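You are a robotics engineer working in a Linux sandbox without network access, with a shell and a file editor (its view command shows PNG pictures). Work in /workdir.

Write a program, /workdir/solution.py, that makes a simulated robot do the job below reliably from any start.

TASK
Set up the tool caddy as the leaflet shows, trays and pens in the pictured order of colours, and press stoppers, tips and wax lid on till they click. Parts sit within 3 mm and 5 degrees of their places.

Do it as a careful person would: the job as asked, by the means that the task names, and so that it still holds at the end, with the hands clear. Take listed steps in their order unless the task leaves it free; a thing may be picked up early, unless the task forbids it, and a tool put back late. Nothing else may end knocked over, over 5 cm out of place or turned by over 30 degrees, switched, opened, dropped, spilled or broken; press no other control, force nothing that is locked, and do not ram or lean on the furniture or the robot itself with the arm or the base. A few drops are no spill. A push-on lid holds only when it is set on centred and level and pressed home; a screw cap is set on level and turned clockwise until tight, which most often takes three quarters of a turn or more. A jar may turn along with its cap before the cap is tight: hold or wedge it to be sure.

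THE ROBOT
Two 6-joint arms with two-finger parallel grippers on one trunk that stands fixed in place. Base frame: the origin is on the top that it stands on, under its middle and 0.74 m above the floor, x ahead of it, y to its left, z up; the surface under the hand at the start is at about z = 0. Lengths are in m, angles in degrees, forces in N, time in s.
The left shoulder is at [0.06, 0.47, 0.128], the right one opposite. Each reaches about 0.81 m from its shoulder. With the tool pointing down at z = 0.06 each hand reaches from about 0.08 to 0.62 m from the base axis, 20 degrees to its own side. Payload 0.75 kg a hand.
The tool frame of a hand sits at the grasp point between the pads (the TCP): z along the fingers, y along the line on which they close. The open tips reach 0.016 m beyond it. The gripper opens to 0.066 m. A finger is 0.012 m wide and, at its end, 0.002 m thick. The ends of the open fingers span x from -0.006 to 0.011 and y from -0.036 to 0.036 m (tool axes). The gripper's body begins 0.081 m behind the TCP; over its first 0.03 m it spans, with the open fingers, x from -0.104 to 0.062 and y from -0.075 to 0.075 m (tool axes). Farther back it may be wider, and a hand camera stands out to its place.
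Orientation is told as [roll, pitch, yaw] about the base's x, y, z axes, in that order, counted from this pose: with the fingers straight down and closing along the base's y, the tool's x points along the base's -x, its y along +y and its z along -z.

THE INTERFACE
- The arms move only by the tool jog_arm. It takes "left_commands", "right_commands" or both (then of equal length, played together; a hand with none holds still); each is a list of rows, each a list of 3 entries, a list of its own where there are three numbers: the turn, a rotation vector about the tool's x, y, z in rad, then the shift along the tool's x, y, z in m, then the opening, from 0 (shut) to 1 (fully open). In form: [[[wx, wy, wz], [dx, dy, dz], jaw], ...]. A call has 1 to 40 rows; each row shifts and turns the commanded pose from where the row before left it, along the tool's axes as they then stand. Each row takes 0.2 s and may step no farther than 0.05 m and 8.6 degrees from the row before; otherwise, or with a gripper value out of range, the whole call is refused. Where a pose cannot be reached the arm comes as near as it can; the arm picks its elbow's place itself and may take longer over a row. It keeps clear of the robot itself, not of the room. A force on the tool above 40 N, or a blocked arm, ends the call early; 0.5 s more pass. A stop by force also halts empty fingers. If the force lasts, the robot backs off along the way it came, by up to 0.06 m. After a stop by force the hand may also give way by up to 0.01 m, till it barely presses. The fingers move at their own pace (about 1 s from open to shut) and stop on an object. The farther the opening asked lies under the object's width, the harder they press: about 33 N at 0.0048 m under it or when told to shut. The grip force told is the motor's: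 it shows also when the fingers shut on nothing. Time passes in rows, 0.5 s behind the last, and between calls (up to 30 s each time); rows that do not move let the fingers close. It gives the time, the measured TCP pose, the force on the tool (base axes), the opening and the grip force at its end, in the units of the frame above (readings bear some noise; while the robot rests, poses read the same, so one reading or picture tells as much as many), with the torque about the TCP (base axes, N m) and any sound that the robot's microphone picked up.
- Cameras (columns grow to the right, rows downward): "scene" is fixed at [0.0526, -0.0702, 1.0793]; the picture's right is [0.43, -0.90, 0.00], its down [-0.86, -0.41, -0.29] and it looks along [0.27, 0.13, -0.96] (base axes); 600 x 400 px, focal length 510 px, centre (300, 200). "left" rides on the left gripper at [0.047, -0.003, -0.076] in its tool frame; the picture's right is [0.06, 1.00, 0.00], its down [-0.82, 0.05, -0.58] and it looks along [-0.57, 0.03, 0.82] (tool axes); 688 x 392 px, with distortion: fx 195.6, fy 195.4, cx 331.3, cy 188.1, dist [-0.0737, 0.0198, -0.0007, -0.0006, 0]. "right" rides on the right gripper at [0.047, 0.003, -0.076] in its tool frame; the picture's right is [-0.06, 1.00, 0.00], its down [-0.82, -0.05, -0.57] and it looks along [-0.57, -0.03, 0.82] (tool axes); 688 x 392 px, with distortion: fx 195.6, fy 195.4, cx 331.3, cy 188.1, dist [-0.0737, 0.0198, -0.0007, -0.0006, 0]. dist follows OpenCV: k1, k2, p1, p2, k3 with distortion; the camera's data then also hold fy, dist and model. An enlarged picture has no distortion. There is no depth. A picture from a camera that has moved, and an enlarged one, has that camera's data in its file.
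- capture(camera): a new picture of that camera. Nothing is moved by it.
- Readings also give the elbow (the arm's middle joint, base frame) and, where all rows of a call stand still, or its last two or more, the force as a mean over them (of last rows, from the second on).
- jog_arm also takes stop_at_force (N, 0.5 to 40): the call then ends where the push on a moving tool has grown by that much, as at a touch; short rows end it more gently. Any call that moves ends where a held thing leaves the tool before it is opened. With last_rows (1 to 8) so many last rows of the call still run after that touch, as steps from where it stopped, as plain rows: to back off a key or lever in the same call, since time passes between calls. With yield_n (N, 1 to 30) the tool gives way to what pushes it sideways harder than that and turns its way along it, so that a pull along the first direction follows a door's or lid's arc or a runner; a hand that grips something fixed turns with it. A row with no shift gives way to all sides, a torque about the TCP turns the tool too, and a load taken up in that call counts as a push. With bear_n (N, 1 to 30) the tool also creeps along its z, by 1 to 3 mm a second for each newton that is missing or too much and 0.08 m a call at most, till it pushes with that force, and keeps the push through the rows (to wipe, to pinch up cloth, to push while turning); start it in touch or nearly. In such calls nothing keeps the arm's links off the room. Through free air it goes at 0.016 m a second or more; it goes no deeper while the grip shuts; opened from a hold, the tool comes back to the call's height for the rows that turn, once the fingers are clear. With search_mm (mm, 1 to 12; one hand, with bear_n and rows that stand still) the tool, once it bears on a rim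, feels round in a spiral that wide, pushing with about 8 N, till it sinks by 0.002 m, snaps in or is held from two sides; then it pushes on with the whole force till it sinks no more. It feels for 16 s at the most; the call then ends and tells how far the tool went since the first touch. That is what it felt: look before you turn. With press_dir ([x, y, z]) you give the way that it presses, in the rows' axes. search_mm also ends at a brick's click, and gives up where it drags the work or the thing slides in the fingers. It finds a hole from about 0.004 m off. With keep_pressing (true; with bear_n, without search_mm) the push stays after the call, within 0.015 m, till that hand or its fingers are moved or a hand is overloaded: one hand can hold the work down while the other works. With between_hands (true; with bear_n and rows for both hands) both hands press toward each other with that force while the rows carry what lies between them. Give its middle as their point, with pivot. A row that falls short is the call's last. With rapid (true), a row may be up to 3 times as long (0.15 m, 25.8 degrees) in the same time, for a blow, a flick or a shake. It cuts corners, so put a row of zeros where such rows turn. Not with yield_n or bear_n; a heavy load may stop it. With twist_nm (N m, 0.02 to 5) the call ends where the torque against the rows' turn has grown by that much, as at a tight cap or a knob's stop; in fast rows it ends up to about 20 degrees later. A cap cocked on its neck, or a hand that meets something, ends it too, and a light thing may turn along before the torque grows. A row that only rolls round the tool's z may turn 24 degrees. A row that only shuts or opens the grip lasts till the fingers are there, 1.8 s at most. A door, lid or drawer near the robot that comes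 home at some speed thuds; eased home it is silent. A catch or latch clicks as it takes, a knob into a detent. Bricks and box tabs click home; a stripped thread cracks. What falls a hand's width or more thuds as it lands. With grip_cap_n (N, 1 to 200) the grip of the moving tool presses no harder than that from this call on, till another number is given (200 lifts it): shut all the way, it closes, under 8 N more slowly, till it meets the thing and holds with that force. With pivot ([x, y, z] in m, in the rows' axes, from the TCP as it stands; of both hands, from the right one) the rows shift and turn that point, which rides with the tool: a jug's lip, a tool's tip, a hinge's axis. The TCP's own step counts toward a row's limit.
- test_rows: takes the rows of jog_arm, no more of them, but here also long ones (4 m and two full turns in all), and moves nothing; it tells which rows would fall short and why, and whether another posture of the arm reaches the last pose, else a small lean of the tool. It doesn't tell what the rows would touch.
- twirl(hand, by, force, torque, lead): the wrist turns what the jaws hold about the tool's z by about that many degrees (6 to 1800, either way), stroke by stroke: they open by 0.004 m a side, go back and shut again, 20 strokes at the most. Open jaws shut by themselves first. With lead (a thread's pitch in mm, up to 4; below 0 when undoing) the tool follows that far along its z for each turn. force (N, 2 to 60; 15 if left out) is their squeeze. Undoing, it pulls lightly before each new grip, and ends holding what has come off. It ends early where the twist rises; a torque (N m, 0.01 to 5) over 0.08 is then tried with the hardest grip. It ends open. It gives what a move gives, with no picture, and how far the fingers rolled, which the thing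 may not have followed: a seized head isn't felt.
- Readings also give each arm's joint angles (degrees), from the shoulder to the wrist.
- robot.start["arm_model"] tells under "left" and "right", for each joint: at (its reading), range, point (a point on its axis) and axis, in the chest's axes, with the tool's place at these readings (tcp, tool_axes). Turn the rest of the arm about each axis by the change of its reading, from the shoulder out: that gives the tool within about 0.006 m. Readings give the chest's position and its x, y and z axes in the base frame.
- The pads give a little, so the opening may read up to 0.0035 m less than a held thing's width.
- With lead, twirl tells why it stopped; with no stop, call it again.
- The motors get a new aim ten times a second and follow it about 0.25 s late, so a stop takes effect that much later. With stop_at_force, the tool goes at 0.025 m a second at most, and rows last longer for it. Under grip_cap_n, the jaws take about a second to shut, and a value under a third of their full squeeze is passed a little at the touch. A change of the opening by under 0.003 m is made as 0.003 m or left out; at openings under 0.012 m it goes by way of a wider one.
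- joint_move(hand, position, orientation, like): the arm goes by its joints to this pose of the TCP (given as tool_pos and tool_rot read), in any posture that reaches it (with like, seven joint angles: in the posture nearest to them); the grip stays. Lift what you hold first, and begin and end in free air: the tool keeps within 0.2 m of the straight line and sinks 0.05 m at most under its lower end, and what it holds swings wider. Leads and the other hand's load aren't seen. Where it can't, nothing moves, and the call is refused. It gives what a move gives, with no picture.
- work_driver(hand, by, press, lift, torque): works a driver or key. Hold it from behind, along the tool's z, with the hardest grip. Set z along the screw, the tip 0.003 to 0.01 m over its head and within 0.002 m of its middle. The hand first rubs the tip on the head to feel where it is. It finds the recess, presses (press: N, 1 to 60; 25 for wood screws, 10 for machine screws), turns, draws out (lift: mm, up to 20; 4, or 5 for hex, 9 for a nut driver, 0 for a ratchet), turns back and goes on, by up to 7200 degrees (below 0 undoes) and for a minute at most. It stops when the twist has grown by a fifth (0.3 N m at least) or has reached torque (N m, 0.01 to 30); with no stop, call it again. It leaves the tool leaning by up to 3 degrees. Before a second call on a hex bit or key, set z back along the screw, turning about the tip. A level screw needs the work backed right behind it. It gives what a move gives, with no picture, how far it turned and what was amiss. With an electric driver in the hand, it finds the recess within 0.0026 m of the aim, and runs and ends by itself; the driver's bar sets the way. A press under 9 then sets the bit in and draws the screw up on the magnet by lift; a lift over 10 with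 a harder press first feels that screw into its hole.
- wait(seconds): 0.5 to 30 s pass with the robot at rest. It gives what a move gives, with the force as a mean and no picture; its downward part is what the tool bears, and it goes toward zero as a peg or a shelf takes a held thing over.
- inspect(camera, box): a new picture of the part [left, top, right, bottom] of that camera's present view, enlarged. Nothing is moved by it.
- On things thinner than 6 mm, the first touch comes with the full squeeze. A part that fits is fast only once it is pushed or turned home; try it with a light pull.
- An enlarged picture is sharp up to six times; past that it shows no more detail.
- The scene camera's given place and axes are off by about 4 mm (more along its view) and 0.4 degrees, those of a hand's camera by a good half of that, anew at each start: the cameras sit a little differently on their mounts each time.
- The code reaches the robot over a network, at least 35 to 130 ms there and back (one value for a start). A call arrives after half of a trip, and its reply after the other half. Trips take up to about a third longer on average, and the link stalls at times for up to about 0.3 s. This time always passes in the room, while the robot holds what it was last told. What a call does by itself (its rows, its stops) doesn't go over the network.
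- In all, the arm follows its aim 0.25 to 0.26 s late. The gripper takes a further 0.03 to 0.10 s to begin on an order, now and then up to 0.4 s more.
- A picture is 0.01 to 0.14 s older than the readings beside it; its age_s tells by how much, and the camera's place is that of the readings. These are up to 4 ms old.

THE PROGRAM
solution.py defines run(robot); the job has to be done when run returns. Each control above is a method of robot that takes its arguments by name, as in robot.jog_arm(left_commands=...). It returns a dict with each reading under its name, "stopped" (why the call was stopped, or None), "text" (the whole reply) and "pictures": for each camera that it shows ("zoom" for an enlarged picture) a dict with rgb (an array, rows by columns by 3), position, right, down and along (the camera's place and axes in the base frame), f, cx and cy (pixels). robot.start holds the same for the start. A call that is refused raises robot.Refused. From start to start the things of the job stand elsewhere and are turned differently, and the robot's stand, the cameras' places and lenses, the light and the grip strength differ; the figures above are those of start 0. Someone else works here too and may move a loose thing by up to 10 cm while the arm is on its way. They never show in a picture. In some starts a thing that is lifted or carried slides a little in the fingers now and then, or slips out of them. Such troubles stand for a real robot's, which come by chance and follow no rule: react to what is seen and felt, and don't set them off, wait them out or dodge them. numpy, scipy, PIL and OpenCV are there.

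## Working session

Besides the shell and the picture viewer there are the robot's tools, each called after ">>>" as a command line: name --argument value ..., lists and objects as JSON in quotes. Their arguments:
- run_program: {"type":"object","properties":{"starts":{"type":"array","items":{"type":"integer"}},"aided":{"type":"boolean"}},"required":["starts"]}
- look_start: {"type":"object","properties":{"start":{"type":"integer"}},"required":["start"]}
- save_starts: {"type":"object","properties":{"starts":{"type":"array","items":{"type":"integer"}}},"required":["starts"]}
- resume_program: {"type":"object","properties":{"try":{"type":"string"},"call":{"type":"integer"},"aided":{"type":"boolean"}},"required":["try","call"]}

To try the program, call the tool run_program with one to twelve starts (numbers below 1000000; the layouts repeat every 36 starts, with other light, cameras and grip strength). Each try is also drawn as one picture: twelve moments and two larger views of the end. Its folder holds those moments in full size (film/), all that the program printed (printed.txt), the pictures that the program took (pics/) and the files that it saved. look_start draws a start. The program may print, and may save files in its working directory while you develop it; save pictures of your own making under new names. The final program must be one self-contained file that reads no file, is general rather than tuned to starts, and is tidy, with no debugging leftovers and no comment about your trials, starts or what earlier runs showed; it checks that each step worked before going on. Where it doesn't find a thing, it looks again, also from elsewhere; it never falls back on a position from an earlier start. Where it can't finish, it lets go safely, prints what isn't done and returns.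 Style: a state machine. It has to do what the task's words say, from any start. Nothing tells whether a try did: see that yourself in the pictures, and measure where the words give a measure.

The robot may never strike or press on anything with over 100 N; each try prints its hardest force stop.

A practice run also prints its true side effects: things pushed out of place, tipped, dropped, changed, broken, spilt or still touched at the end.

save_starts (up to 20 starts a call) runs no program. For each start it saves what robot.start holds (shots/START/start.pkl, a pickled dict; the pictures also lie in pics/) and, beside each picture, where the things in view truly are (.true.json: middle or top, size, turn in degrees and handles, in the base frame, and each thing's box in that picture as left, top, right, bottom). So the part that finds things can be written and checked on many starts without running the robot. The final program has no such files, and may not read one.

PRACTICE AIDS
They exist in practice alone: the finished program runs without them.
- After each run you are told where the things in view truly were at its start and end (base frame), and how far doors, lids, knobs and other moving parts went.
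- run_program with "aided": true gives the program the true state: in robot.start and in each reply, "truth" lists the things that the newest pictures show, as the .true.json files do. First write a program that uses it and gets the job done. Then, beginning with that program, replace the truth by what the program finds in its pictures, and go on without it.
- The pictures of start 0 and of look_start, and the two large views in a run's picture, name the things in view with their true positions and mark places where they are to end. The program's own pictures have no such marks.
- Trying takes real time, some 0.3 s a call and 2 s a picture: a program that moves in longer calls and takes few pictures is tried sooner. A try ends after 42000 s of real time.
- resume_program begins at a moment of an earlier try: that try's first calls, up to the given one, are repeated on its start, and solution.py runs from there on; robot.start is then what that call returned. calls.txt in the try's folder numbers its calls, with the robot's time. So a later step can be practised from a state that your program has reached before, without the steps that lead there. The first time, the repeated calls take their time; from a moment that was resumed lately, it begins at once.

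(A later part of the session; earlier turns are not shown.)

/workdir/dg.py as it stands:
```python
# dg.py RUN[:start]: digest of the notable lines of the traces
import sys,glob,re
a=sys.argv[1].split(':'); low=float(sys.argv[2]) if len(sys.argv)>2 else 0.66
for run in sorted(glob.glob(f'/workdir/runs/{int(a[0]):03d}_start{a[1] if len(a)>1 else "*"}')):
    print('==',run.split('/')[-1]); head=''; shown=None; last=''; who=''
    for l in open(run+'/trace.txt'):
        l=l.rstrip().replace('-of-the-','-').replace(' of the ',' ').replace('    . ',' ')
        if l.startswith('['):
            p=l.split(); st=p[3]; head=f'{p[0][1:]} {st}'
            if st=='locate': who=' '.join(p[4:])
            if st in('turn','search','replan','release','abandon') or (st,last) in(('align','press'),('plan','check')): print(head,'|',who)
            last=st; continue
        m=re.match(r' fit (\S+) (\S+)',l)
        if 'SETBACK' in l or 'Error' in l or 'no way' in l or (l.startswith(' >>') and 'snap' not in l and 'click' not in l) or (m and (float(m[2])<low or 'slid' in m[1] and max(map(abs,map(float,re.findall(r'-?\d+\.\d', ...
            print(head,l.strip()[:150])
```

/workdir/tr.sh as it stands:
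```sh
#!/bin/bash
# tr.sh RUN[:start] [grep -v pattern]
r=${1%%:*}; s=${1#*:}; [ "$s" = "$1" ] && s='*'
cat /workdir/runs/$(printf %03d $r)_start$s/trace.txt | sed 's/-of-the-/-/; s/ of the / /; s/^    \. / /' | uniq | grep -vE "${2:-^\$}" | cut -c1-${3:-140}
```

```bash
cd /workdir; python3 dg.py 30 | cut -c1-150; ./tr.sh 30:3 "settle|miss" | sed -n '/locate stopper blue/,/locate wax/p' | cut -c1-130 | head -40
```

```text
== 030_start13
158 replan | pink tray
176 replan | pink tray
395 replan | wax pot
413 replan | wax pot
577 replan | tip purple pen
597 replan | tip purple pen
615 replan | tip purple pen
661 replan | tip orange pen
718 turn | tip orange pen
730 pick fit 219_lying-tip-teal-pen 0.22 [-0.3 0.6 0.3][3.8 1.6 0.2]
730 pick SETBACK tip teal pen it has moved at take:106 < pick:128 call 732
783 review fit 233_seated-tip-purple-pen 0.00 [-0.1 -0.0 0.0][0.0 0.0 1.7]
783 review fit 234_seated-tip-purple-pen 0.00 [-0.1 -0.0 0.0][0.0 0.0 1.7]
== 030_start29
114 replan | white tray
350 align | wax pot
350 align fit 114_held-wax-pot 0.53 [0.0 -0.5 0.2][-0.7 0.0 -0.0]
380 replan | lid wax pot
382 align fit 124_slid-lid-wax-pot 0.90 [0.8 -0.0 -4.4][-0.3 -0.7 0.3]
487 replan | tip purple pen
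505 replan | tip purple pen
557 pick fit 175_slid-tip-orange-pen 0.80 [0.2 1.1 -1.1][1.0 -5.3 -0.4]
== 030_start3
300 pick fit 101_lying-stopper-blue-tray 0.23 [0.7 -1.7 0.1][-0.0 -0.0 -4.6]
300 pick SETBACK stopper blue tray it has moved at take:106 < pick:128 call 302
310 pick >> stopped in row 21 (left hand): the force on the tool passed its limit at 81 N (the readings are from after the stop); the commanded pose i
310 pick SETBACK stopper blue tray stopped in row 21 (left hand): the force on the tool passed its limit at 81 N (the readings are from after the stop
372 replan | wax pot
416 replan | lid wax pot
434 replan | lid wax pot
447 align | lid wax pot
447 align fit 144_held-lid-wax-pot 0.43 [-0.1 -0.0 0.1][0.1 0.3 0.0]
447 align fit 144_slid-lid-wax-pot 0.89 [-0.1 0.0 -3.8][-0.6 -0.9 -0.1]
534 align | orange pen
547 align | orange pen
547 align fit 168_held-orange-pen 0.65 [1.3 -0.5 -0.1][-0.3 -0.8 0.0]
547 align fit 168_slid-orange-pen 0.87 [6.0 -1.4 3.9][-1.3 -5.1 -0.6]
603 align | teal pen
603 align fit 178_slid-teal-pen 0.86 [0.8 -5.6 -0.2][-7.4 -1.3 -0.7]
604 replan | teal pen
627 replan | teal pen
686 replan | tip purple pen
736 replan | tip orange pen
778 turn | tip orange pen
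867 set_down SETBACK tip teal pen moving it doesn't bring it nearer to its place at set_down:147 call 873
886 replan | tip teal pen
887 set_down SETBACK tip teal pen moving it doesn't bring it nearer to its place at set_down:147 call 895
909 replan | tip teal pen
910 set_down SETBACK tip teal pen moving it doesn't bring it nearer to its place at set_down:147 call 916
== 030_start4
85 replan | green tray
86 set_down fit 048_slid-green-tray 0.96 [0.4 -0.7 -4.8][-3.9 -2.9 0.1]
130 replan | white tray
425 replan | lid wax pot
457 replan | purple pen
596 replan | tip orange pen
640 replan | tip teal pen
658 replan | tip teal pen
== 030_start5
165 align fit 066_slid-blue-tray 0.96 [0.1 -0.6 -3.6][-3.4 -0.2 -0.0]
191 align fit 073_held-stopper-green-tray 0.61 [0.4 0.7 -0.9][1.1 -0.9 -0.2]
587 pick fit 172_lying-tip-teal-pen 0.61 [0.2 0.5 0.2][-7.7 0.8 2.4]
587 pick SETBACK tip teal pen it has moved at take:106 < pick:128 call 589
== 030_start6
85 replan | green tray
350 replan | wax pot
402 align fit 129_host-wax-pot 0.00 [0.0 0.0 0.0][0.0 0.0 0.0]
402 align SETBACK lid wax pot the wax pot isn't as it should be at host_in:234 < align:189 call 405
405 replan | lid wax pot
407 align fit 133_host-wax-pot 0.00 [0.0 0.0 0.0][0.0 0.0 0.0]
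407 align SETBACK lid wax pot the wax pot isn't as it should be at host_in:234 < align:189 call 410
410 replan | lid wax pot
412 align fit 137_host-wax-pot 0.00 [0.0 0.0 0.0][0.0 0.0 0.0]
412 align SETBACK lid wax pot the wax pot isn't as it should be at host_in:234 < align:189 call 415
415 replan | lid wax pot
417 align fit 141_host-wax-pot 0.00 [0.0 0.0 0.0][0.0 0.0 0.0]
417 align SETBACK lid wax pot the wax pot isn't as it should be at host_in:234 < align:189 call 420
420 replan | lid wax pot
422 align fit 145_host-wax-pot 0.00 [0.0 0.0 0.0][0.0 0.0 0.0]
422 align SETBACK lid wax pot the wax pot isn't as it should be at host_in:234 < align:189 call 425
425 replan | lid wax pot
427 align fit 149_host-wax-pot 0.00 [0.0 0.0 0.0][0.0 0.0 0.0]
427 align SETBACK lid wax pot the wax pot isn't as it should be at host_in:234 < align:189 call 430
430 replan | lid wax pot
432 align fit 153_host-wax-pot 0.00 [0.0 0.0 0.0][0.0 0.0 0.0]
432 align SETBACK lid wax pot the wax pot isn't as it should be at host_in:234 < align:189 call 435
435 replan | lid wax pot
437 align fit 157_host-wax-pot 0.00 [0.0 0.0 0.0][0.0 0.0 0.0]
437 align SETBACK lid wax pot the wax pot isn't as it should be at host_in:234 < align:189 call 440
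[298 t=499 cpu=51] locate stopper blue tray
 examine stopper blue tray 100 2.11/0.12 1.88/0.12
 fit 100_examine-stopper-blue-tray 0.88 [21.8 16.0 1.3][-1.2 1.3 179.9]
[300 t=504 cpu=51] plan 
 plan left False 28.00 [0.5 -0.0 -0.9] [0.5 -0.0 -0.9]
[300 t=504 cpu=51] pick 
 fit 101_lying-stopper-blue-tray 0.23 [0.7 -1.7 0.1][-0.0 -0.0 -4.6]
    SETBACK stopper blue tray it has moved at take:106 < pick:128 call 302
[302 t=507 cpu=51] recover 
[302 t=507 cpu=51] choose 
[302 t=507 cpu=51] locate stopper blue tray
 examine stopper blue tray 102 1.27/0.01
 examine stopper blue tray 103 2.11/0.03 1.17/0.00
 fit 103_examine-stopper-blue-tray 0.91 [39.5 84.9 -0.9][0.3 -0.5 -1.6]
 examine stopper blue tray 104 2.08/0.04 1.88/0.04
 fit 104_examine-stopper-blue-tray 0.88 [-1.1 0.2 0.8][0.4 0.7 0.9]
 examine stopper blue tray 105 2.12/0.15 1.91/0.16
 fit 105_examine-stopper-blue-tray 0.91 [-0.0 -0.1 -0.3][-0.7 0.1 -0.3]
[310 t=519 cpu=53] plan 
 plan left False 28.00 [-0.6 -0.0 -0.8] [-0.6 -0.0 -0.8]
[310 t=519 cpu=53] pick 
 >> stopped in row 21 (left hand): the force on the tool passed its limit at 81 N (the readings are from after the stop); the comm
    SETBACK stopper blue tray stopped in row 21 (left hand): the force on the tool passed its limit at 81 N (the readings are from
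[311 t=524 cpu=53] recover 
[314 t=528 cpu=53] choose 
[314 t=528 cpu=53] locate stopper blue tray
 examine stopper blue tray 106 2.13/0.15 1.92/0.15
 fit 106_examine-stopper-blue-tray 0.92 [-0.0 0.2 0.5][0.1 -0.3 0.2]
[316 t=529 cpu=53] plan 
 plan left False 28.00 [0.5 -0.0 -0.9] [0.5 -0.0 -0.9]
[316 t=529 cpu=54] pick 
 fit 107_lying-stopper-blue-tray 0.95 [-0.0 -0.4 -0.1][-0.1 0.0 -0.0]
 width 26.90 28.70
 fit 108_held-stopper-blue-tray 0.92 [-0.4 0.3 -0.4][-0.1 0.8 0.1]
[324 t=540 cpu=54] set_down 
 fit 109_held-stopper-blue-tray 0.93 [0.0 -0.0 -0.0][0.1 -0.2 -0.0]
[330 t=549 cpu=54] choose 
[330 t=549 cpu=54] locate stopper blue tray
 examine stopper blue tray 110 2.16/0.18 1.92/0.18
 fit 110_examine-stopper-blue-tray 0.92 [0.6 0.2 0.8][-0.2 0.0 0.2]
```

```bash
cd /workdir && ls && wc -l src/*.py 2>/dev/null; cat conf.json; cat solution.py
```

```text
__pycache__
a.txt
b.txt
cal.pkl
cal2.pkl
cal3.pkl
conf.json
dev.py
devrun.py
dg.py
e1.py
ed.py
fv.py
leaf.pkl
log6.pkl
log7.pkl
mont.py
off.py
pics
probe2.pkl
refine.py
replay.py
rs.py
runs
shapes_dev.py
shots
solution.py
src
start0
stub.py
t1.py
t10.py
t11.py
t12.py
t13.py
t14.py
t15.py
t16.py
t17.py
t18.py
t19.py
t2.py
t20.py
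t21.py
t22.py
t23.py
t3.py
t4.py
t5.py
t6.py
t7.py
t8.py
t9.py
tr.sh
truthlist.py
v
   238 src/arm.py
   345 src/fit.py
   166 src/geom.py
   359 src/job.py
   274 src/look.py
   203 src/parts.py
   202 src/plan.py
   376 src/sight.py
    38 src/tracing.py
   276 src/world.py
  2477 total
{"halt":"sum(t.setbacks for t in job.world.things)+job.setbacks>7"}
import sys; sys.path.insert(0,'/workdir')
from devrun import run
```

```bash
cd /workdir && cat src/job.py
```

```text
from look import *

# ------------------------------------------------------------------ the job

MOST_SETBACKS = 8
PUSHES = (5, 10, 15, 20, 25, 29, 33, 37)
OVER_SEAT = 0.025


class Job:
    """The state machine: each state does one step, checks it, and gives the next state."""

    def __init__(self, robot):
        self.arms = [Arm(robot, "left"), Arm(robot, "right")]
        self.world = World(self.arms)
        self.lookout = Lookout(self.world)
        self.views = self.thing = self.grasp = self.target = None
        self.to_seat, self.seat_error = False, np.eye(4)
        self.tries = self.clicks = self.setbacks = self.reviews = 0

    @property
    def arm(self):
        return self.grasp.arm

    # Getting ready

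    def start(self):
        for arm in self.arms:
            arm.reset(arm.parking)
        return self.survey

    def survey(self):
        self.views = self.lookout.sweep()
        self.world.caddy = self.lookout.rough_caddies(self.views)[0]
        self.world.middle = self.world.caddy[1, 3]
        return self.calibrate

    def calibrate(self):
        for arm in self.arms[::-1]:
            self.lookout.calibrate(arm, (0.36, 0.42), 0.29, 4)
        if not self.lookout.calibrated(2):
            raise Setback("the caddy can't be made out")
        self.lookout.find_leaflet(self.views)
        self.world.margin = TRAVEL_MARGIN
        for arm in self.arms:
            self.lookout.calibrate(arm, (0.22, 0.3), 0.12, 4)
        if not self.lookout.calibrated(5):
            raise Setback("the caddy can't be made out")
        self.lookout.find_leaflet(self.views)
        trace("zeros", *[a.zeros / RAD for a in self.arms], "caddy", self.world.caddy[:2, 3] * 1000)
        return self.read_leaflet

    def read_leaflet(self):
        tray_colours, pen_colours = self.lookout.read_orders()
        trays = [Thing(TRAY, colour, seat) for colour, seat in zip(tray_colours, TRAY_SEATS)]
        pens = [Thing(PEN, colour, seat) for colour, seat in zip(pen_colours, PEN_SEATS)]
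        pot = Thing(POT, "wax", POT_SEAT)
        self.world.things = (trays + [Thing(STOPPER, "yellow", STOPPER_SEAT, tray) for tray in trays]
                             + [pot, Thing(LID, "red", LID_SEAT, pot)]
                             + pens + [Thing(TIP, "white", TIP_SEAT, pen) for pen in pens])
        self.lookout.find_parts(self.views)
        caddies = self.lookout.rough_caddies(self.views)
        while self.lookout.sweeps < 3 and any(t.T is None for t in self.world.things):
            views = self.lookout.sweep()
            self.lookout.find_parts(views)
            self.views += views
        self.world.map_clutter(self.views, caddies)
        self.views = None
        return self.choose

    # Taking a part

    def choose(self):
        """Takes the parts in the leaflet's order; one that the pens would wall in is moved aside before them."""
        for thing in self.world.things:
            thing.given_up |= bool(thing.host and thing.host.given_up)
        left = [t for t in self.world.things if t.open]
        self.thing = left[0] if left else None
        if not left:
            return self.review
        if self.thing.kind is PEN:
            self.thing = next((t for t in left[1:] if t.T is not None and not t.moves and Planner(self.world, t).walled_in()), self.thing)
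        return self.locate

    def locate(self):
        return self.plan if self.thing.T is not None and self.lookout.examine(self.thing) else self.search

    def search(self):
        self.lookout.find_caddy()
        self.lookout.find_parts(self.lookout.sweep())
        raise Setback("it was not where it was thought to be")

    def plan(self):
        planner = Planner(self.world, self.thing)
        self.grasp, self.target, self.to_seat = planner.choose(planner.picks())
        self.thing.tried.append((self.arm, (self.thing.T @ self.grasp.G)[:3, :3]))
        trace("plan", self.arm.name, self.to_seat, self.grasp.width * 1000, (self.thing.T @ self.grasp.G)[2, :3], (self.target @ self.grasp.G)[2, :3])
        return self.pick

    def take(self):
        """Closes the hand on the part."""
        thing, grasp, arm = self.thing, self.grasp, self.arm
        self.world.travel(arm, shifted(thing.T @ grasp.G, grasp.way), grasp.width + grasp.spare)
        fit = self.lookout.lying(arm, thing)
        if fit.score < GOOD_FIT or gap(fit.T, thing.T)[0] > 0.006:
            raise Setback("it has moved")
        roll = offset_of(thing.T, fit.T)[5] * (thing.kind is TIP)
        tool = fit.T @ pose(rz(-roll)) @ grasp.G
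        thing.T = fit.T
        arm.move(shifted(tool, 0.012 * unit(grasp.way)))
        arm.settle(tool, FINGER_END, 0.0009)
        arm.grip(max(0.0, grasp.width - 0.012))
        trace("width", arm.width * 1000, arm.reply[arm.name + "_grip_force"])
        if not self.gripping():
            raise Setback("the fingers didn't close on it")
        self.clicks = arm.clicks
        aside = apply(inv(arm.tool()) @ tool, FINGER_END)[1]
        arm.thing, arm.hold = thing, shifted(inv(arm.tool()) @ thing.T, -aside * Y)
        return tool

    def present_grasp(self):
        return Grasp(self.arm, inv(self.arm.hold), self.grasp.width, 0.0)

    def gripping(self):
        return -0.005 < self.arm.width - self.grasp.width < 0.002

    def pick(self):
        self.arm.move(shifted(self.take(), self.grasp.way))
        self.tries = 0
        if not self.lookout.held(self.arm, doubt=0.001):
            raise Setback("it doesn't sit in the hand as it should")
        return self.carry if self.to_seat else self.set_down

    def set_down(self):
        arm, thing = self.arm, self.thing
        planner = Planner(self.world, thing)
        way = planner.approach(self.grasp, self.target, LET_GO, planner.now)
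        self.world.travel(arm, shifted(self.target, HOVER * Z if way is None else way) @ inv(arm.hold))
        self.lookout.held(arm)
        tool = self.target @ inv(arm.hold)
        arm.settle(shifted(tool, 0.004 * Z), FINGER_END, 0.0015)
        arm.move(tool, free=False)
        self.let_go(HOVER * Z if way is None else way)
        thing.T = thing.kind.resting(thing.kind.levelled(thing.T[:3, :3]), thing.middle)
        thing.moves, thing.tried = thing.moves + 1, []
        if thing.moves > 4:
            raise Setback("moving it doesn't bring it nearer to its place")
        return self.choose

    def let_go(self, way):
        arm = self.arm
        self.thing.T = arm.tool() @ arm.hold
        arm.grip(self.grasp.width + LET_GO)
        arm.thing = None
        arm.move(shifted(arm.tool(), way))

    # Putting it in its place

    def aim(self):
        """The part's pose in its seat, in the turn that is nearest to the planned one."""
        self.target = self.thing.kind.nearest(self.world.place_of(self.thing) @ self.seat_error, self.target)
        return self.target

    def over_seat(self):
        return shifted(self.aim(), (self.thing.kind.sink + OVER_SEAT) * Z) @ inv(self.arm.hold)

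    def carry(self):
        self.seat_error = np.eye(4)
        self.world.travel(self.arm, self.over_seat())
        return self.align

    def align(self):
        """Measures the hold and the seat from just above it."""
        arm, thing, world, lookout = self.arm, self.thing, self.world, self.lookout
        if not lookout.held(arm):
            raise Setback("it doesn't sit in the hand as it should")
        if gap(arm.tool(), self.over_seat())[1] > 6 * RAD or not Planner(world, thing).enters(self.present_grasp(), self.aim()):
            return self.replan
        seen = lookout.caddy_in(arm.look(apply(world.caddy, CADDY.corners)), 0.003)
        view = arm.look(apply(self.aim(), level(circle(0.045, count=8), thing.kind.sink)))
        if not lookout.caddy_in(view, 0.001) and not seen:
            before = world.caddy
            lookout.find_caddy()
            self.tries += 1
            if gap(before, world.caddy)[0] > 0.003 or self.tries < 2:
                return self.replan
            raise Setback("its seat can't be seen")
        if thing.host:
            self.seat_error = inv(world.place_of(thing)) @ lookout.host_in(view, thing.host) @ thing.seat
        return self.insert

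    def miss(self):
        """Where the held part's foot is against its seat, in the seat's axes."""
        miss = offset_of(self.target, self.arm.tool() @ self.arm.hold)
        trace("miss", miss[:3] * 1000, miss[3:] / RAD, "force", self.arm.force)
        return miss

    def insert(self):
        arm, kind = self.arm, self.thing.kind
        self.target = shifted(self.aim(), 0.0008 * (self.tries > 1) * unit(np.r_[self.world.random.normal(size=2), 0]))
        first, *rest = [T @ inv(arm.hold) for T in entry(kind, self.target, inv(arm.hold))]
        arm.move(shifted(first, 0.004 * Z))
        arm.settle(first, arm.hold[:3, 3], kind.slack)
        for tool in rest:
            arm.move(tool, step=0.003, free=False)
            trace_call(self.miss())
        return self.press

    def push(self, force):
        """Pushes the held part on along its seat's axis; gives how far it still has to go."""
        axis = self.target[:3, 2]
        self.arm.bear(shifted(self.target, (self.miss()[2] - 0.0015) * axis) @ inv(self.arm.hold),
                      self.arm.hold[:3, 3], -force * axis)
        return self.miss()[2]

    def press(self):
        arm, thing, kind = self.arm, self.thing, self.thing.kind
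        left = self.miss()[2]
        for force in PUSHES if kind.clicks else (4,):
            if arm.clicks > self.clicks or np.linalg.norm(arm.force) > 33:
                break
            left = self.push(force)
            if force >= 10 and left > kind.sink - 0.001:
                break
        thing.clicked = arm.clicks > self.clicks
        arm.ease()
        if thing.clicked if kind.clicks else left < (0.006 if kind is PEN else 0.003):
            self.let_go((kind.sink + 0.03) * Z)
            return self.check
        arm.move(self.over_seat())
        self.tries += 2 if left < kind.sink / 3 else 1
        if self.tries > 3:
            raise Setback("it doesn't go home")
        return self.align

    def check(self):
        """Looks at a part that was let go in its seat."""
        thing, kind, world = self.thing, self.thing.kind, self.world
        if thing.clicked:
            thing.T = world.place_of(thing) @ pose(rz(heading((inv(world.place_of(thing)) @ thing.T)[:3, 0])))
        fit = self.lookout.in_place(thing)
        seat = world.place_of(thing)
        miss = offset_of(kind.nearest(seat, fit.T), fit.T)
        thing.T, thing.seated = fit.T, False
        if fit.score < (FAIR_FIT if thing.clicked else GOOD_FIT):
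            thing.clicked = False
            raise Setback("it is not in its seat")
        if not thing.clicked and (miss[2] > (0.008 if kind is PEN else 0.0035) or np.linalg.norm(miss[3:5]) > 5 * RAD):
            thing.setbacks += 1
            return self.plan if thing.setbacks < MOST_SETBACKS else self.recover
        thing.seated = True
        aside = np.clip((inv(seat) @ fit.T)[:2, 3], -0.0005, 0.0005)
        thing.T = seat @ pose(rz(miss[5] if kind is TIP else 0), np.r_[aside, 0])
        return self.turn if kind is TIP and abs(miss[5]) > 2.5 * RAD and thing.turns < 3 else self.choose

    def turn(self):
        """Takes a seated tip again and turns it, with its pen, till its blade lies as the leaflet shows."""
        thing = self.thing
        thing.turns += 1
        picks = [g for _, g in Planner(self.world, thing).picks() if abs(g.G[2, 1]) < 0.5]
        if not picks:
            raise Setback("no grasp turns it")
        self.grasp, before = picks[0], thing.T
        self.take()
        turn = heading(thing.kind.nearest(self.world.place_of(thing), before)[:3, 0]) - heading(before[:3, 0])
        self.arm.move(self.arm.tool() @ self.arm.hold @ pose(rz(wrap(turn))) @ inv(self.arm.hold), rows=5, free=False)
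        self.let_go(self.grasp.way)
        return self.check

    def review(self):
        """Looks over the whole caddy; what isn't in its place is done again."""
        self.reviews += 1
        doubtful = self.lookout.doubtful() if self.reviews < 4 else []
        for thing in doubtful:
            if self.lookout.in_place(thing).score < FAIR_FIT:
                thing.seated = thing.clicked = False
        return self.choose if any(t.open for t in self.world.things) else self.finish

    # After a setback

    def replan(self):
        """Finds a new way for the part that the hand holds: to its seat, or after many tries to the table."""
        arm, thing = self.arm, self.thing
        may_seat = self.lookout.held(arm) and self.tries < 3 and thing.open
        thing.T = arm.tool() @ arm.hold
        self.grasp, self.target, self.to_seat = Planner(self.world, thing).choose([(0.0, self.present_grasp())], may_seat)
        return self.carry if self.to_seat else self.set_down

    def recover(self):
        """Frees the arms, and goes on with what the hand holds or by looking again."""
        thing, world = self.thing, self.world
        for arm in self.arms:
            if arm.thing and (thing.seated or thing.kind.clicks and arm.clicks > self.clicks):
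                return self.release
            if arm.thing and (not self.gripping() or "left" in str(arm.reply["stopped"]).split()[1:]):
                thing.T = thing.kind.resting(thing.kind.rests[0][0], apply(arm.tool(), FINGER_END))
                arm.thing = None
            if not arm.thing and arm.width < 0.05 and arm.astray | (arm.reply[arm.name + "_grip_force"] > 5):
                arm.aim = arm.q.copy() if arm.astray else arm.aim
                arm.grip(arm.width + 0.012)
                arm.astray = True
            if arm.astray:
                arm.regain()
        if thing is None:
            return self.finish if self.setbacks > 3 else self.review if world.things else self.start
        thing.given_up = thing.setbacks >= MOST_SETBACKS and not thing.seated
        return self.replan if self.grasp and self.arm.thing else self.check if thing.seated else self.choose

    def release(self):
        """Lets go of a part that has clicked home, though the move was cut short."""
        arm = self.arm
        if arm.astray:
            arm.aim, arm.push, arm.astray = arm.q.copy(), 0.0, False
            arm.move(self.aim() @ inv(arm.hold), step=0.003)
        self.thing.clicked = True
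        self.let_go((self.thing.kind.sink + 0.03) * Z)
        arm.reset(arm.q)
        return self.check

    def setback(self, why):
        """Counts a setback against the part in hand, or against the job as a whole."""
        counted = self.thing or self
        counted.setbacks += 1
        print(f"{self.thing.name if self.thing else 'job'}: {why}")
        if counted.setbacks < MOST_SETBACKS + 3:
            return self.recover
        return self.abandon if counted.setbacks < MOST_SETBACKS + 6 and self.thing else None

    def abandon(self):
        """Gives the part up: lowers it on what is under it, and lets go."""
        self.thing.given_up = True
        for arm in self.arms:
            if arm.astray:
                arm.regain()
            if arm.thing:
                arm.move(self.world.lowest(arm), free=False)
                self.let_go(HOVER * Z)
        return self.choose

    def finish(self):
        self.thing = None
        for arm in self.arms:
            self.world.park(arm)
        return None

    def report(self):
        left = [t.name for t in self.world.things if not t.seated]
        print("Nothing is done." if not self.world.things else "Not done: " + ", ".join(left) if left else "The caddy is set up.")


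def run(robot):
    job = Job(robot)
    state = job.start
    while state:
        try:
            state = state()
        except (Setback, robot.Refused) as why:
            state = job.setback(why)
    job.report()
```

```bash
cd /workdir && cat src/geom.py src/parts.py
```

```text
import itertools
import math

import cv2
import numpy as np
from tracing import *

# ---------------------------------------------------------------- geometry

RAD = math.pi / 180
X, Y, Z = np.eye(3)
TOOL_DOWN = np.diag([-1.0, 1.0, -1.0])


def unit(v):
    v = np.asarray(v, float)
    return v / (np.linalg.norm(v) + 1e-12)


def rot(w):
    """Rotation matrix of a rotation vector."""
    return cv2.Rodrigues(np.asarray(w, float).reshape(3, 1))[0]


def rotvec(R):
    return cv2.Rodrigues(np.ascontiguousarray(R[:3, :3], float))[0].ravel()


def rx(a):
    c, s = math.cos(a), math.sin(a)
    return np.array([[1, 0, 0], [0, c, -s], [0, s, c]])


def ry(a):
    c, s = math.cos(a), math.sin(a)
    return np.array([[c, 0, s], [0, 1, 0], [-s, 0, c]])


def rz(a):
    c, s = math.cos(a), math.sin(a)
    return np.array([[c, -s, 0], [s, c, 0], [0, 0, 1]])


def pose(R=None, p=None):
    T = np.eye(4)
    if R is not None:
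        T[:3, :3] = R
    if p is not None:
        T[:3, 3] = p
    return T


def inv(T):
    R = T[:3, :3].T
    return pose(R, -R @ T[:3, 3])


def apply(T, P):
    return np.asarray(P, float) @ T[:3, :3].T + T[:3, 3]


def shifted(T, d):
    """The pose moved by d in the base frame."""
    return pose(T[:3, :3], T[:3, 3] + np.asarray(d, float))


def gap(A, B):
    """Distance (m) and angle (rad) between two poses."""
    return (float(np.linalg.norm(A[:3, 3] - B[:3, 3])),
            float(np.linalg.norm(rotvec(A[:3, :3].T @ B[:3, :3]))))


def blend(A, B, s):
    w = rotvec(A[:3, :3].T @ B[:3, :3])
    return pose(A[:3, :3] @ rot(w * s), A[:3, 3] + s * (B[:3, 3] - A[:3, 3]))


def wrap(a):
    return (a + math.pi) % (2 * math.pi) - math.pi


def heading(v):
    return math.atan2(v[1], v[0])


def from_rpy(rpy):
    r, p, y = np.asarray(rpy, float) * RAD
    return rz(y) @ ry(p) @ rx(r) @ TOOL_DOWN


def to_rpy(R):
    M = R[:3, :3] @ TOOL_DOWN
    return [math.atan2(M[2, 1], M[2, 2]) / RAD,
            -math.asin(max(-1.0, min(1.0, M[2, 0]))) / RAD,
            math.atan2(M[1, 0], M[0, 0]) / RAD]


# -------------------------------------------------------------- kinematics

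class Chain:
    """Kinematics of one arm: six joints with a spherical wrist."""

    UPPER_BEND = math.atan2(0.06, 0.3)
    FLANGE = np.array([[0.0, 0, 1], [0, 1, 0], [-1, 0, 0]])
    USED = [0, 1, 3, 4, 5, 6]

    def __init__(self, model, chest):
        points = np.array(model["point"])
        self.side = 1.0 if model["axis"][0][2] > 0 else -1.0
        self.shoulder = points[1] + np.asarray(chest)
        self.upper = float(np.linalg.norm(points[3] - points[1]))
        self.fore = float(np.linalg.norm(points[5] - points[3]))
        self.hand = float(np.linalg.norm(np.array(model["tcp"]) - points[5]))
        self.low, self.high = (np.array(model["range"])[self.USED] * RAD).T

    def frames(self, q):
        """Joint axes, a point on each, and the pose of the tool."""
        s = self.side
        R1 = rz(s * q[0])
        lean = q[1] + self.UPPER_BEND
        elbow = self.shoulder + self.upper * (R1 @ [math.sin(lean), 0, math.cos(lean)])
        R3 = R1 @ ry(q[1] + q[2] - math.pi / 2)
        wrist = elbow + self.fore * R3[:, 0]
        R4 = R3 @ rx(s * q[3])
        R6 = R4 @ ry(q[4]) @ rx(s * q[5])
        axes = np.array([s * Z, R1[:, 1], R1[:, 1], s * R3[:, 0], R4[:, 1], s * R6[:, 0]])
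        points = np.array([self.shoulder, self.shoulder, elbow, wrist, wrist, wrist])
        return axes, points, pose(R6 @ self.FLANGE, wrist + self.hand * R6[:, 0])

    def forward(self, q):
        return self.frames(q)[2]

    def jacobian(self, q):
        """Rows: the tool's shift, then its turn, both in base axes."""
        axes, points, T = self.frames(q)
        return np.vstack([np.cross(axes, T[:3, 3] - points).T, axes.T])

    def solve(self, T, flipped=False):
        """Joint angles for a tool pose (elbow up), ranges unchecked; None beyond reach."""
        d = T[:3, 3] - self.hand * T[:3, 2] - self.shoulder
        a, b, c = self.upper, self.fore, math.sqrt(d @ d)
        if not abs(a - b) + 0.02 < c < a + b:
            return None
        turn = math.atan2(d[1], d[0])
        lean = (math.atan2(math.hypot(d[0], d[1]), d[2])
                - math.acos((a * a + c * c - b * b) / (2 * a * c)))
        q2 = lean - self.UPPER_BEND
        q3 = math.pi - math.acos((a * a + b * b - c * c) / (2 * a * b)) + self.UPPER_BEND
        M = (rz(turn) @ ry(q2 + q3 - math.pi / 2)).T @ T[:3, :3] @ self.FLANGE.T
        k = -1.0 if flipped else 1.0
        q5 = k * math.acos(max(-1.0, min(1.0, M[0, 0])))
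        q4 = math.atan2(k * M[1, 0], -k * M[2, 0])
        q6 = math.atan2(k * M[0, 1], k * M[0, 2])
        s = self.side
        return np.array([s * turn, q2, q3, s * q4, q5, s * q6])

    def nearest(self, T, like):
        """The solution in the same wrist posture as the joint angles like."""
        found = [q for q in (self.solve(T), self.solve(T, True)) if q is not None]
        if not found:
            return None
        found = [like + wrap(q - like) for q in found]
        return min(found, key=lambda q: np.abs(q - like).sum())

    def margin(self, q):
        return float(min((q - self.low).min(), (self.high - q).min()))
from fit import *

# ---------------------------------------------------- the things of the job

MM = 0.001
POCKET_FLOOR = 0.012
TRAY_SEATS = [pose(None, [x * MM, -0.026, POCKET_FLOOR]) for x in (-96, -32, 32, 96)]
PEN_SEATS = [pose(None, [x * MM, 0.058, POCKET_FLOOR]) for x in (-96, -36, 24)]
POT_SEAT = pose(None, [0.096, 0.058, POCKET_FLOOR])
STOPPER_SEAT = pose(None, [0, 0.0371, 0.003])
LID_SEAT = pose(None, [0, 0, 0.015])
TIP_SEAT = pose(None, [0, 0, 0.104])
PEN_REST_FLOOR = 0.012
# The rest's rails and plate: from and to where along a pen that lies on it, and their height.
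PEN_REST = [(0.011, 0.023, 0.021), (0.081, 0.093, 0.021), (0.011, 0.093, 0.006)]


def caddy_shape():
    shape = Shape().prism(rectangle(-132, 132, -83, 83) * MM, 0, 0.018, weights=[0.5, 1], caps=(False, False))
    shape.prism(rectangle(-132, 54, 30, 83) * MM, 0.018, 0.034, weights=[0.5, 1], ends=(Z, Z))
    pocket = mirrored([[23.15, -46.6], [23.15, 12.25], [10.9, 46.65]]) * MM
    for seat in TRAY_SEATS:
        shape.hollow(pocket + seat[:2, 3], POCKET_FLOOR, 0.018)
    for seat in PEN_SEATS:
        shape.hollow(circle(0.00735, seat[:2, 3]), POCKET_FLOOR, 0.034, curved=True, sides=0, weights=[0, 1])
    return shape.hollow(circle(0.01755, POT_SEAT[:2, 3]), POCKET_FLOOR, 0.018, curved=True, sides=0)


def tray_shape():
    base = mirrored([[22.6, -46], [22.6, 12], [10.5, 46]]) * MM
    wall = mirrored([[22.6, -46], [22.6, 12], [10.55, 28.1], [10.55, 46], [6.05, 46], [6.05, 42.6],
                     [8.45, 42.6], [8.45, 31.7], [6.05, 31.7], [6.05, 29.35], [8.45, 29.35],
                     [8.46, 27.4], [20.5, 11.4], [20.5, -43.8]]) * MM
    shape = Shape().prism(base, 0, 0.002, weights=[0.6, 0.3], sides=0, caps=(True, False))
    return shape.prism(wall, 0.002, 0.017, weights=[0.3, 1], sides=0.5, ends=(Z, Z), caps=(False, False))


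def stopper_shape():
    rings = [(6.8, 3.7, 0), (8.1, 5, 2.05), (8.1, 5, 27), (7.15, 4, 28)]
    return Shape().loft([level(rectangle(-x, x, -y, y), z) * MM for x, y, z in rings])


def tip_shape():
    shape = Shape().turned(np.array([(3.1, 1.2), (4.56, 0), (7, 0), (7, 13.06), (4.96, 16.04)]) * MM,
                           weights=[1, 1, 1, 0.5, 1])
    return shape.prism(rectangle(-5.34, 5.34, -1.45, 1.45) * MM, 0.01604, 0.0258, weights=[0, 1])


def pot_shape():
    profile = np.array([(17, 0), (17, 15), (14.1, 15.01), (14.1, 21), (12.9, 21.01)]) * MM
    return Shape().turned(profile, weights=[1, 1, 0.01, 1, 1])


def lid_shape():
    profile = np.array([(0.5, 9), (14.4, 8.99), (14.41, 0), (17.3, 0), (17.3, 9.6), (16.3, 11)]) * MM
    return Shape().turned(profile, weights=[0, 0, 1, 1, 1, 1], sides=np.array([[0], [0], [0], [1], [1]]))


def pen_shape():
    shape = Shape().turned(np.array([(5, 0), (6.9, 2), (6.9, 98), (5.7, 104)]) * MM, weights=[1, -1, -1, 1])
    return shape.turned(np.array([(2.85, 104), (2.85, 109.5), (2.2, 111.2), (1, 112)]) * MM, weights=[0, -3, -3, -3], sides=3)


ROUND = 24
ANY_WAY = range(0, 360, 12)
UPRIGHT, UPSIDE_DOWN, ON_Y, ON_X = np.eye(3), rx(180 * RAD), rx(90 * RAD), ry(90 * RAD)


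class Kind:
    """A sort of thing.

    turns: how many of its turns about z look alike; sink: how far it goes into its seat;
    slack: how far off it may be aimed; lowest: the least height of the fingers over its foot;
    grips: (closing axis, point, width, cost), where no axis means any across z;
    rests: (orientation, floor, headings to try), the usual one first;
    twins: poses that look much like its own; face: the points whose outline has its colour.
    """

    def __init__(self, name, shape, colours, turns, sink=0.0, slack=0.001, lowest=0.002, clicks=False,
                 grips=(), rests=(), twins=(), face=None):
        self.name, self.shape, self.colours, self.turns = name, shape, colours, turns
        self.sink, self.slack, self.lowest, self.clicks = sink, slack, lowest, clicks
        self.grips, self.rests, self.twins = grips, rests, twins
        self.group = [(shape, np.eye(4))]
        low, high = shape.vertices.min(0), shape.vertices.max(0)
        self.middle, self.half = (low + high) / 2, (high - low) / 2
        self.corners = box_points(low, high, 1.0)
        self.hull = np.unique(shape.vertices, axis=0)
        self.face = self.hull if face is None else face
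        self.skin = np.vstack([self.hull[::1 + len(self.hull) // 60],
                               box_points(low * 0.7, high * [0.7, 0.7, 1], 0.012)])

    def resting(self, R, middle, floor=0.0):
        """The pose with this orientation that has its middle over a point and rests at floor."""
        T = pose(R, np.r_[middle[:2], 0] - R @ self.middle)
        return shifted(T, Z * (floor - apply(T, self.hull)[:, 2].min()))

    def alike(self, T):
        """The poses that can't be told from T."""
        return [T @ pose(rz(2 * math.pi * k / self.turns)) for k in range(self.turns)]

    def nearest(self, T, other):
        return min(self.alike(T), key=lambda A: -np.trace(A[:3, :3].T @ other[:3, :3]))

    def levelled(self, R):
        """The nearest orientation in which it stays when it is put down."""
        ups = [T[:3, :3] @ rest[2] for T in self.alike(np.eye(4)) for rest, _, _ in self.rests]
        if any(axis is None for axis, *_ in self.grips):
            ups.append(unit(R[2] * [1, 1, 0]))
        up = R @ max(ups, key=lambda up: up @ R[2])
        return rot(unit(np.cross(up, Z)) * math.acos(min(1.0, up[2]))) @ R

    def stands(self, R):
        return self.levelled(R)[2] @ R[2] > 0.95


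def box_points(low, high, spacing):
    """Points over the surface of a box, its corners included."""
    axes = [np.linspace(a, b, math.ceil((b - a) / spacing) + 1) for a, b in zip(low, high)]
    grid = np.stack(np.meshgrid(*axes), -1).reshape(-1, 3)
    return grid[(np.isclose(grid, low) | np.isclose(grid, high)).any(1)]


CADDY = Kind("caddy", caddy_shape(), ["wood"], 1)
TRAY = Kind("tray", tray_shape(), ["green", "white", "pink", "blue"], 1, sink=0.006, lowest=0.0085,
            grips=[(X, (0, -0.012, 0.008), 0.0452, 0), (X, (0, 0.037, 0.008), 0.0211, 0.8),
                   (Y, (0, -0.0449, 0.008), 0.0022, 1.2)],
            rests=[(R, 0.0, ANY_WAY) for R in (UPRIGHT, UPSIDE_DOWN, ON_Y, ON_X, ON_X.T)])
STOPPER = Kind("stopper", stopper_shape(), ["yellow"] * 4, 2, sink=0.014, slack=0.0006, clicks=True,
               grips=[(X, (0, 0, 0.0225), 0.0162, 0), (Y, (0, 0, 0.0225), 0.01, 0.2), (Z, (0, 0, 0.014), 0.028, 0.4)],
               rests=[(R, 0.0, ANY_WAY) for R in (ON_Y, ON_X, UPRIGHT)] + [(UPSIDE_DOWN, 0.0, [])],
               twins=[pose(ry(math.pi), [0, 0, 0.028])])
POT = Kind("wax pot", pot_shape(), ["wax"], ROUND, sink=0.006, slack=0.0008, lowest=0.008,
           grips=[(None, (0, 0, 0.008), 0.034, 0)], face=level(circle(0.0129, count=16), 0.021),
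           rests=[(UPRIGHT, 0.0, [0]), (UPSIDE_DOWN, 0.0, [0]), (ON_Y, 0.0, ANY_WAY)])
LID = Kind("lid", lid_shape(), ["red"], ROUND, sink=0.006, slack=0.0005, lowest=0.003, clicks=True,
           grips=[(None, (0, 0, 0.005), 0.035, 0)],
           rests=[(UPRIGHT, 0.0, [0]), (UPSIDE_DOWN, 0.0, [0]), (ON_Y, 0.0, ANY_WAY)])
PEN = Kind("pen", pen_shape(), ["purple", "orange", "teal"], ROUND, sink=0.022,
           grips=[(None, (0, 0, z), 0.0138, cost) for z, cost in ((0.058, 0), (0.046, 0.2), (0.072, 0.3))],
           rests=[(ON_Y, floor, range(0, 360, 6)) for floor in (PEN_REST_FLOOR, 0.0)],
           twins=[pose(ry(math.pi), [0, 0, 0.104])],
           face=np.vstack([level(circle(0.0069, count=12), z) for z in (0.001, 0.103)]))
TIP = Kind("tip", tip_shape(), ["white"] * 3, 2, sink=0.008, clicks=True,
           grips=[(None, (0, 0, 0.0075), 0.014, 0), (Z, (0, 0, 0.0129), 0.0258, 0.6)],
           rests=[(ON_X, 0.0, ANY_WAY), (UPRIGHT, 0.0, ANY_WAY)],
           twins=[pose(rz(a * RAD)) for a in range(30, 180, 30)])


class Thing:
    """One part: where it is (None if not known), and its seat on the caddy or on its host."""

    def __init__(self, kind, colour, seat, host=None):
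        self.kind, self.colour, self.seat, self.host = kind, colour, seat, host
        self.T = None
        self.seated = self.clicked = self.given_up = False
        self.setbacks = self.moves = self.turns = 0
        self.tried = []

    @property
    def open(self):
        """Whether it is still to be put in its place."""
        return not (self.seated or self.given_up)

    @property
    def name(self):
        if self.host:
            return f"{self.kind.name} of the {self.host.name}"
        return f"{self.colour} {self.kind.name}" if len(self.kind.colours) > 1 else self.kind.name

    @property
    def middle(self):
        return apply(self.T, self.kind.middle)

    def block(self, T):
        """The part at a pose as an obstacle: the pose of its box's middle and half its size."""
        return T @ pose(None, self.kind.middle), self.kind.half + 0.002 * (not self.seated)

    def corners(self, grow=0.0):
        return apply(self.T, self.kind.corners + grow * np.sign(self.kind.corners - self.kind.middle))


# ------------------------------------------------------------------ the hand

FINGER_END = np.array([0.0037, 0, 0.0153])
# Sections of a finger: z, the span in x, and its inner and outer face beyond the opening.
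FINGER = np.array([(15.3, -1.3, 8.7, -0.2, 1.4), (-20, -14.3, 15.5, 3.4, 17.8),
                   (-45, -29, 29, 6, 28), (-80, -24, 24, 8, 28)]) * MM
HAND_BOXES = np.array([[(-25, -78, -104), (25, 78, -80)], [(25, -14, -104), (61, 14, -78)],
                       [(-47, -35, -200), (27, 35, -104)], [(-106, -27, -148), (-47, 27, -106)]]) * MM


def finger_shapes(opening):
    """Both fingers as one shape."""
    shape = Shape()
    for side in (-1, 1):
        shape.loft(finger_corners(opening, side).reshape(4, -1, 3)[[0, 1, 3, 2]].transpose(1, 0, 2))
    return shape


def finger_corners(opening, side, heights=FINGER[:, 0]):
    x0, x1, inner, outer = (np.interp(-heights, -FINGER[:, 0], FINGER[:, k]) for k in range(1, 5))
    return np.vstack([np.c_[x, side * (opening / 2 + y), heights] for x in (x0, x1) for y in (inner, outer)])
```

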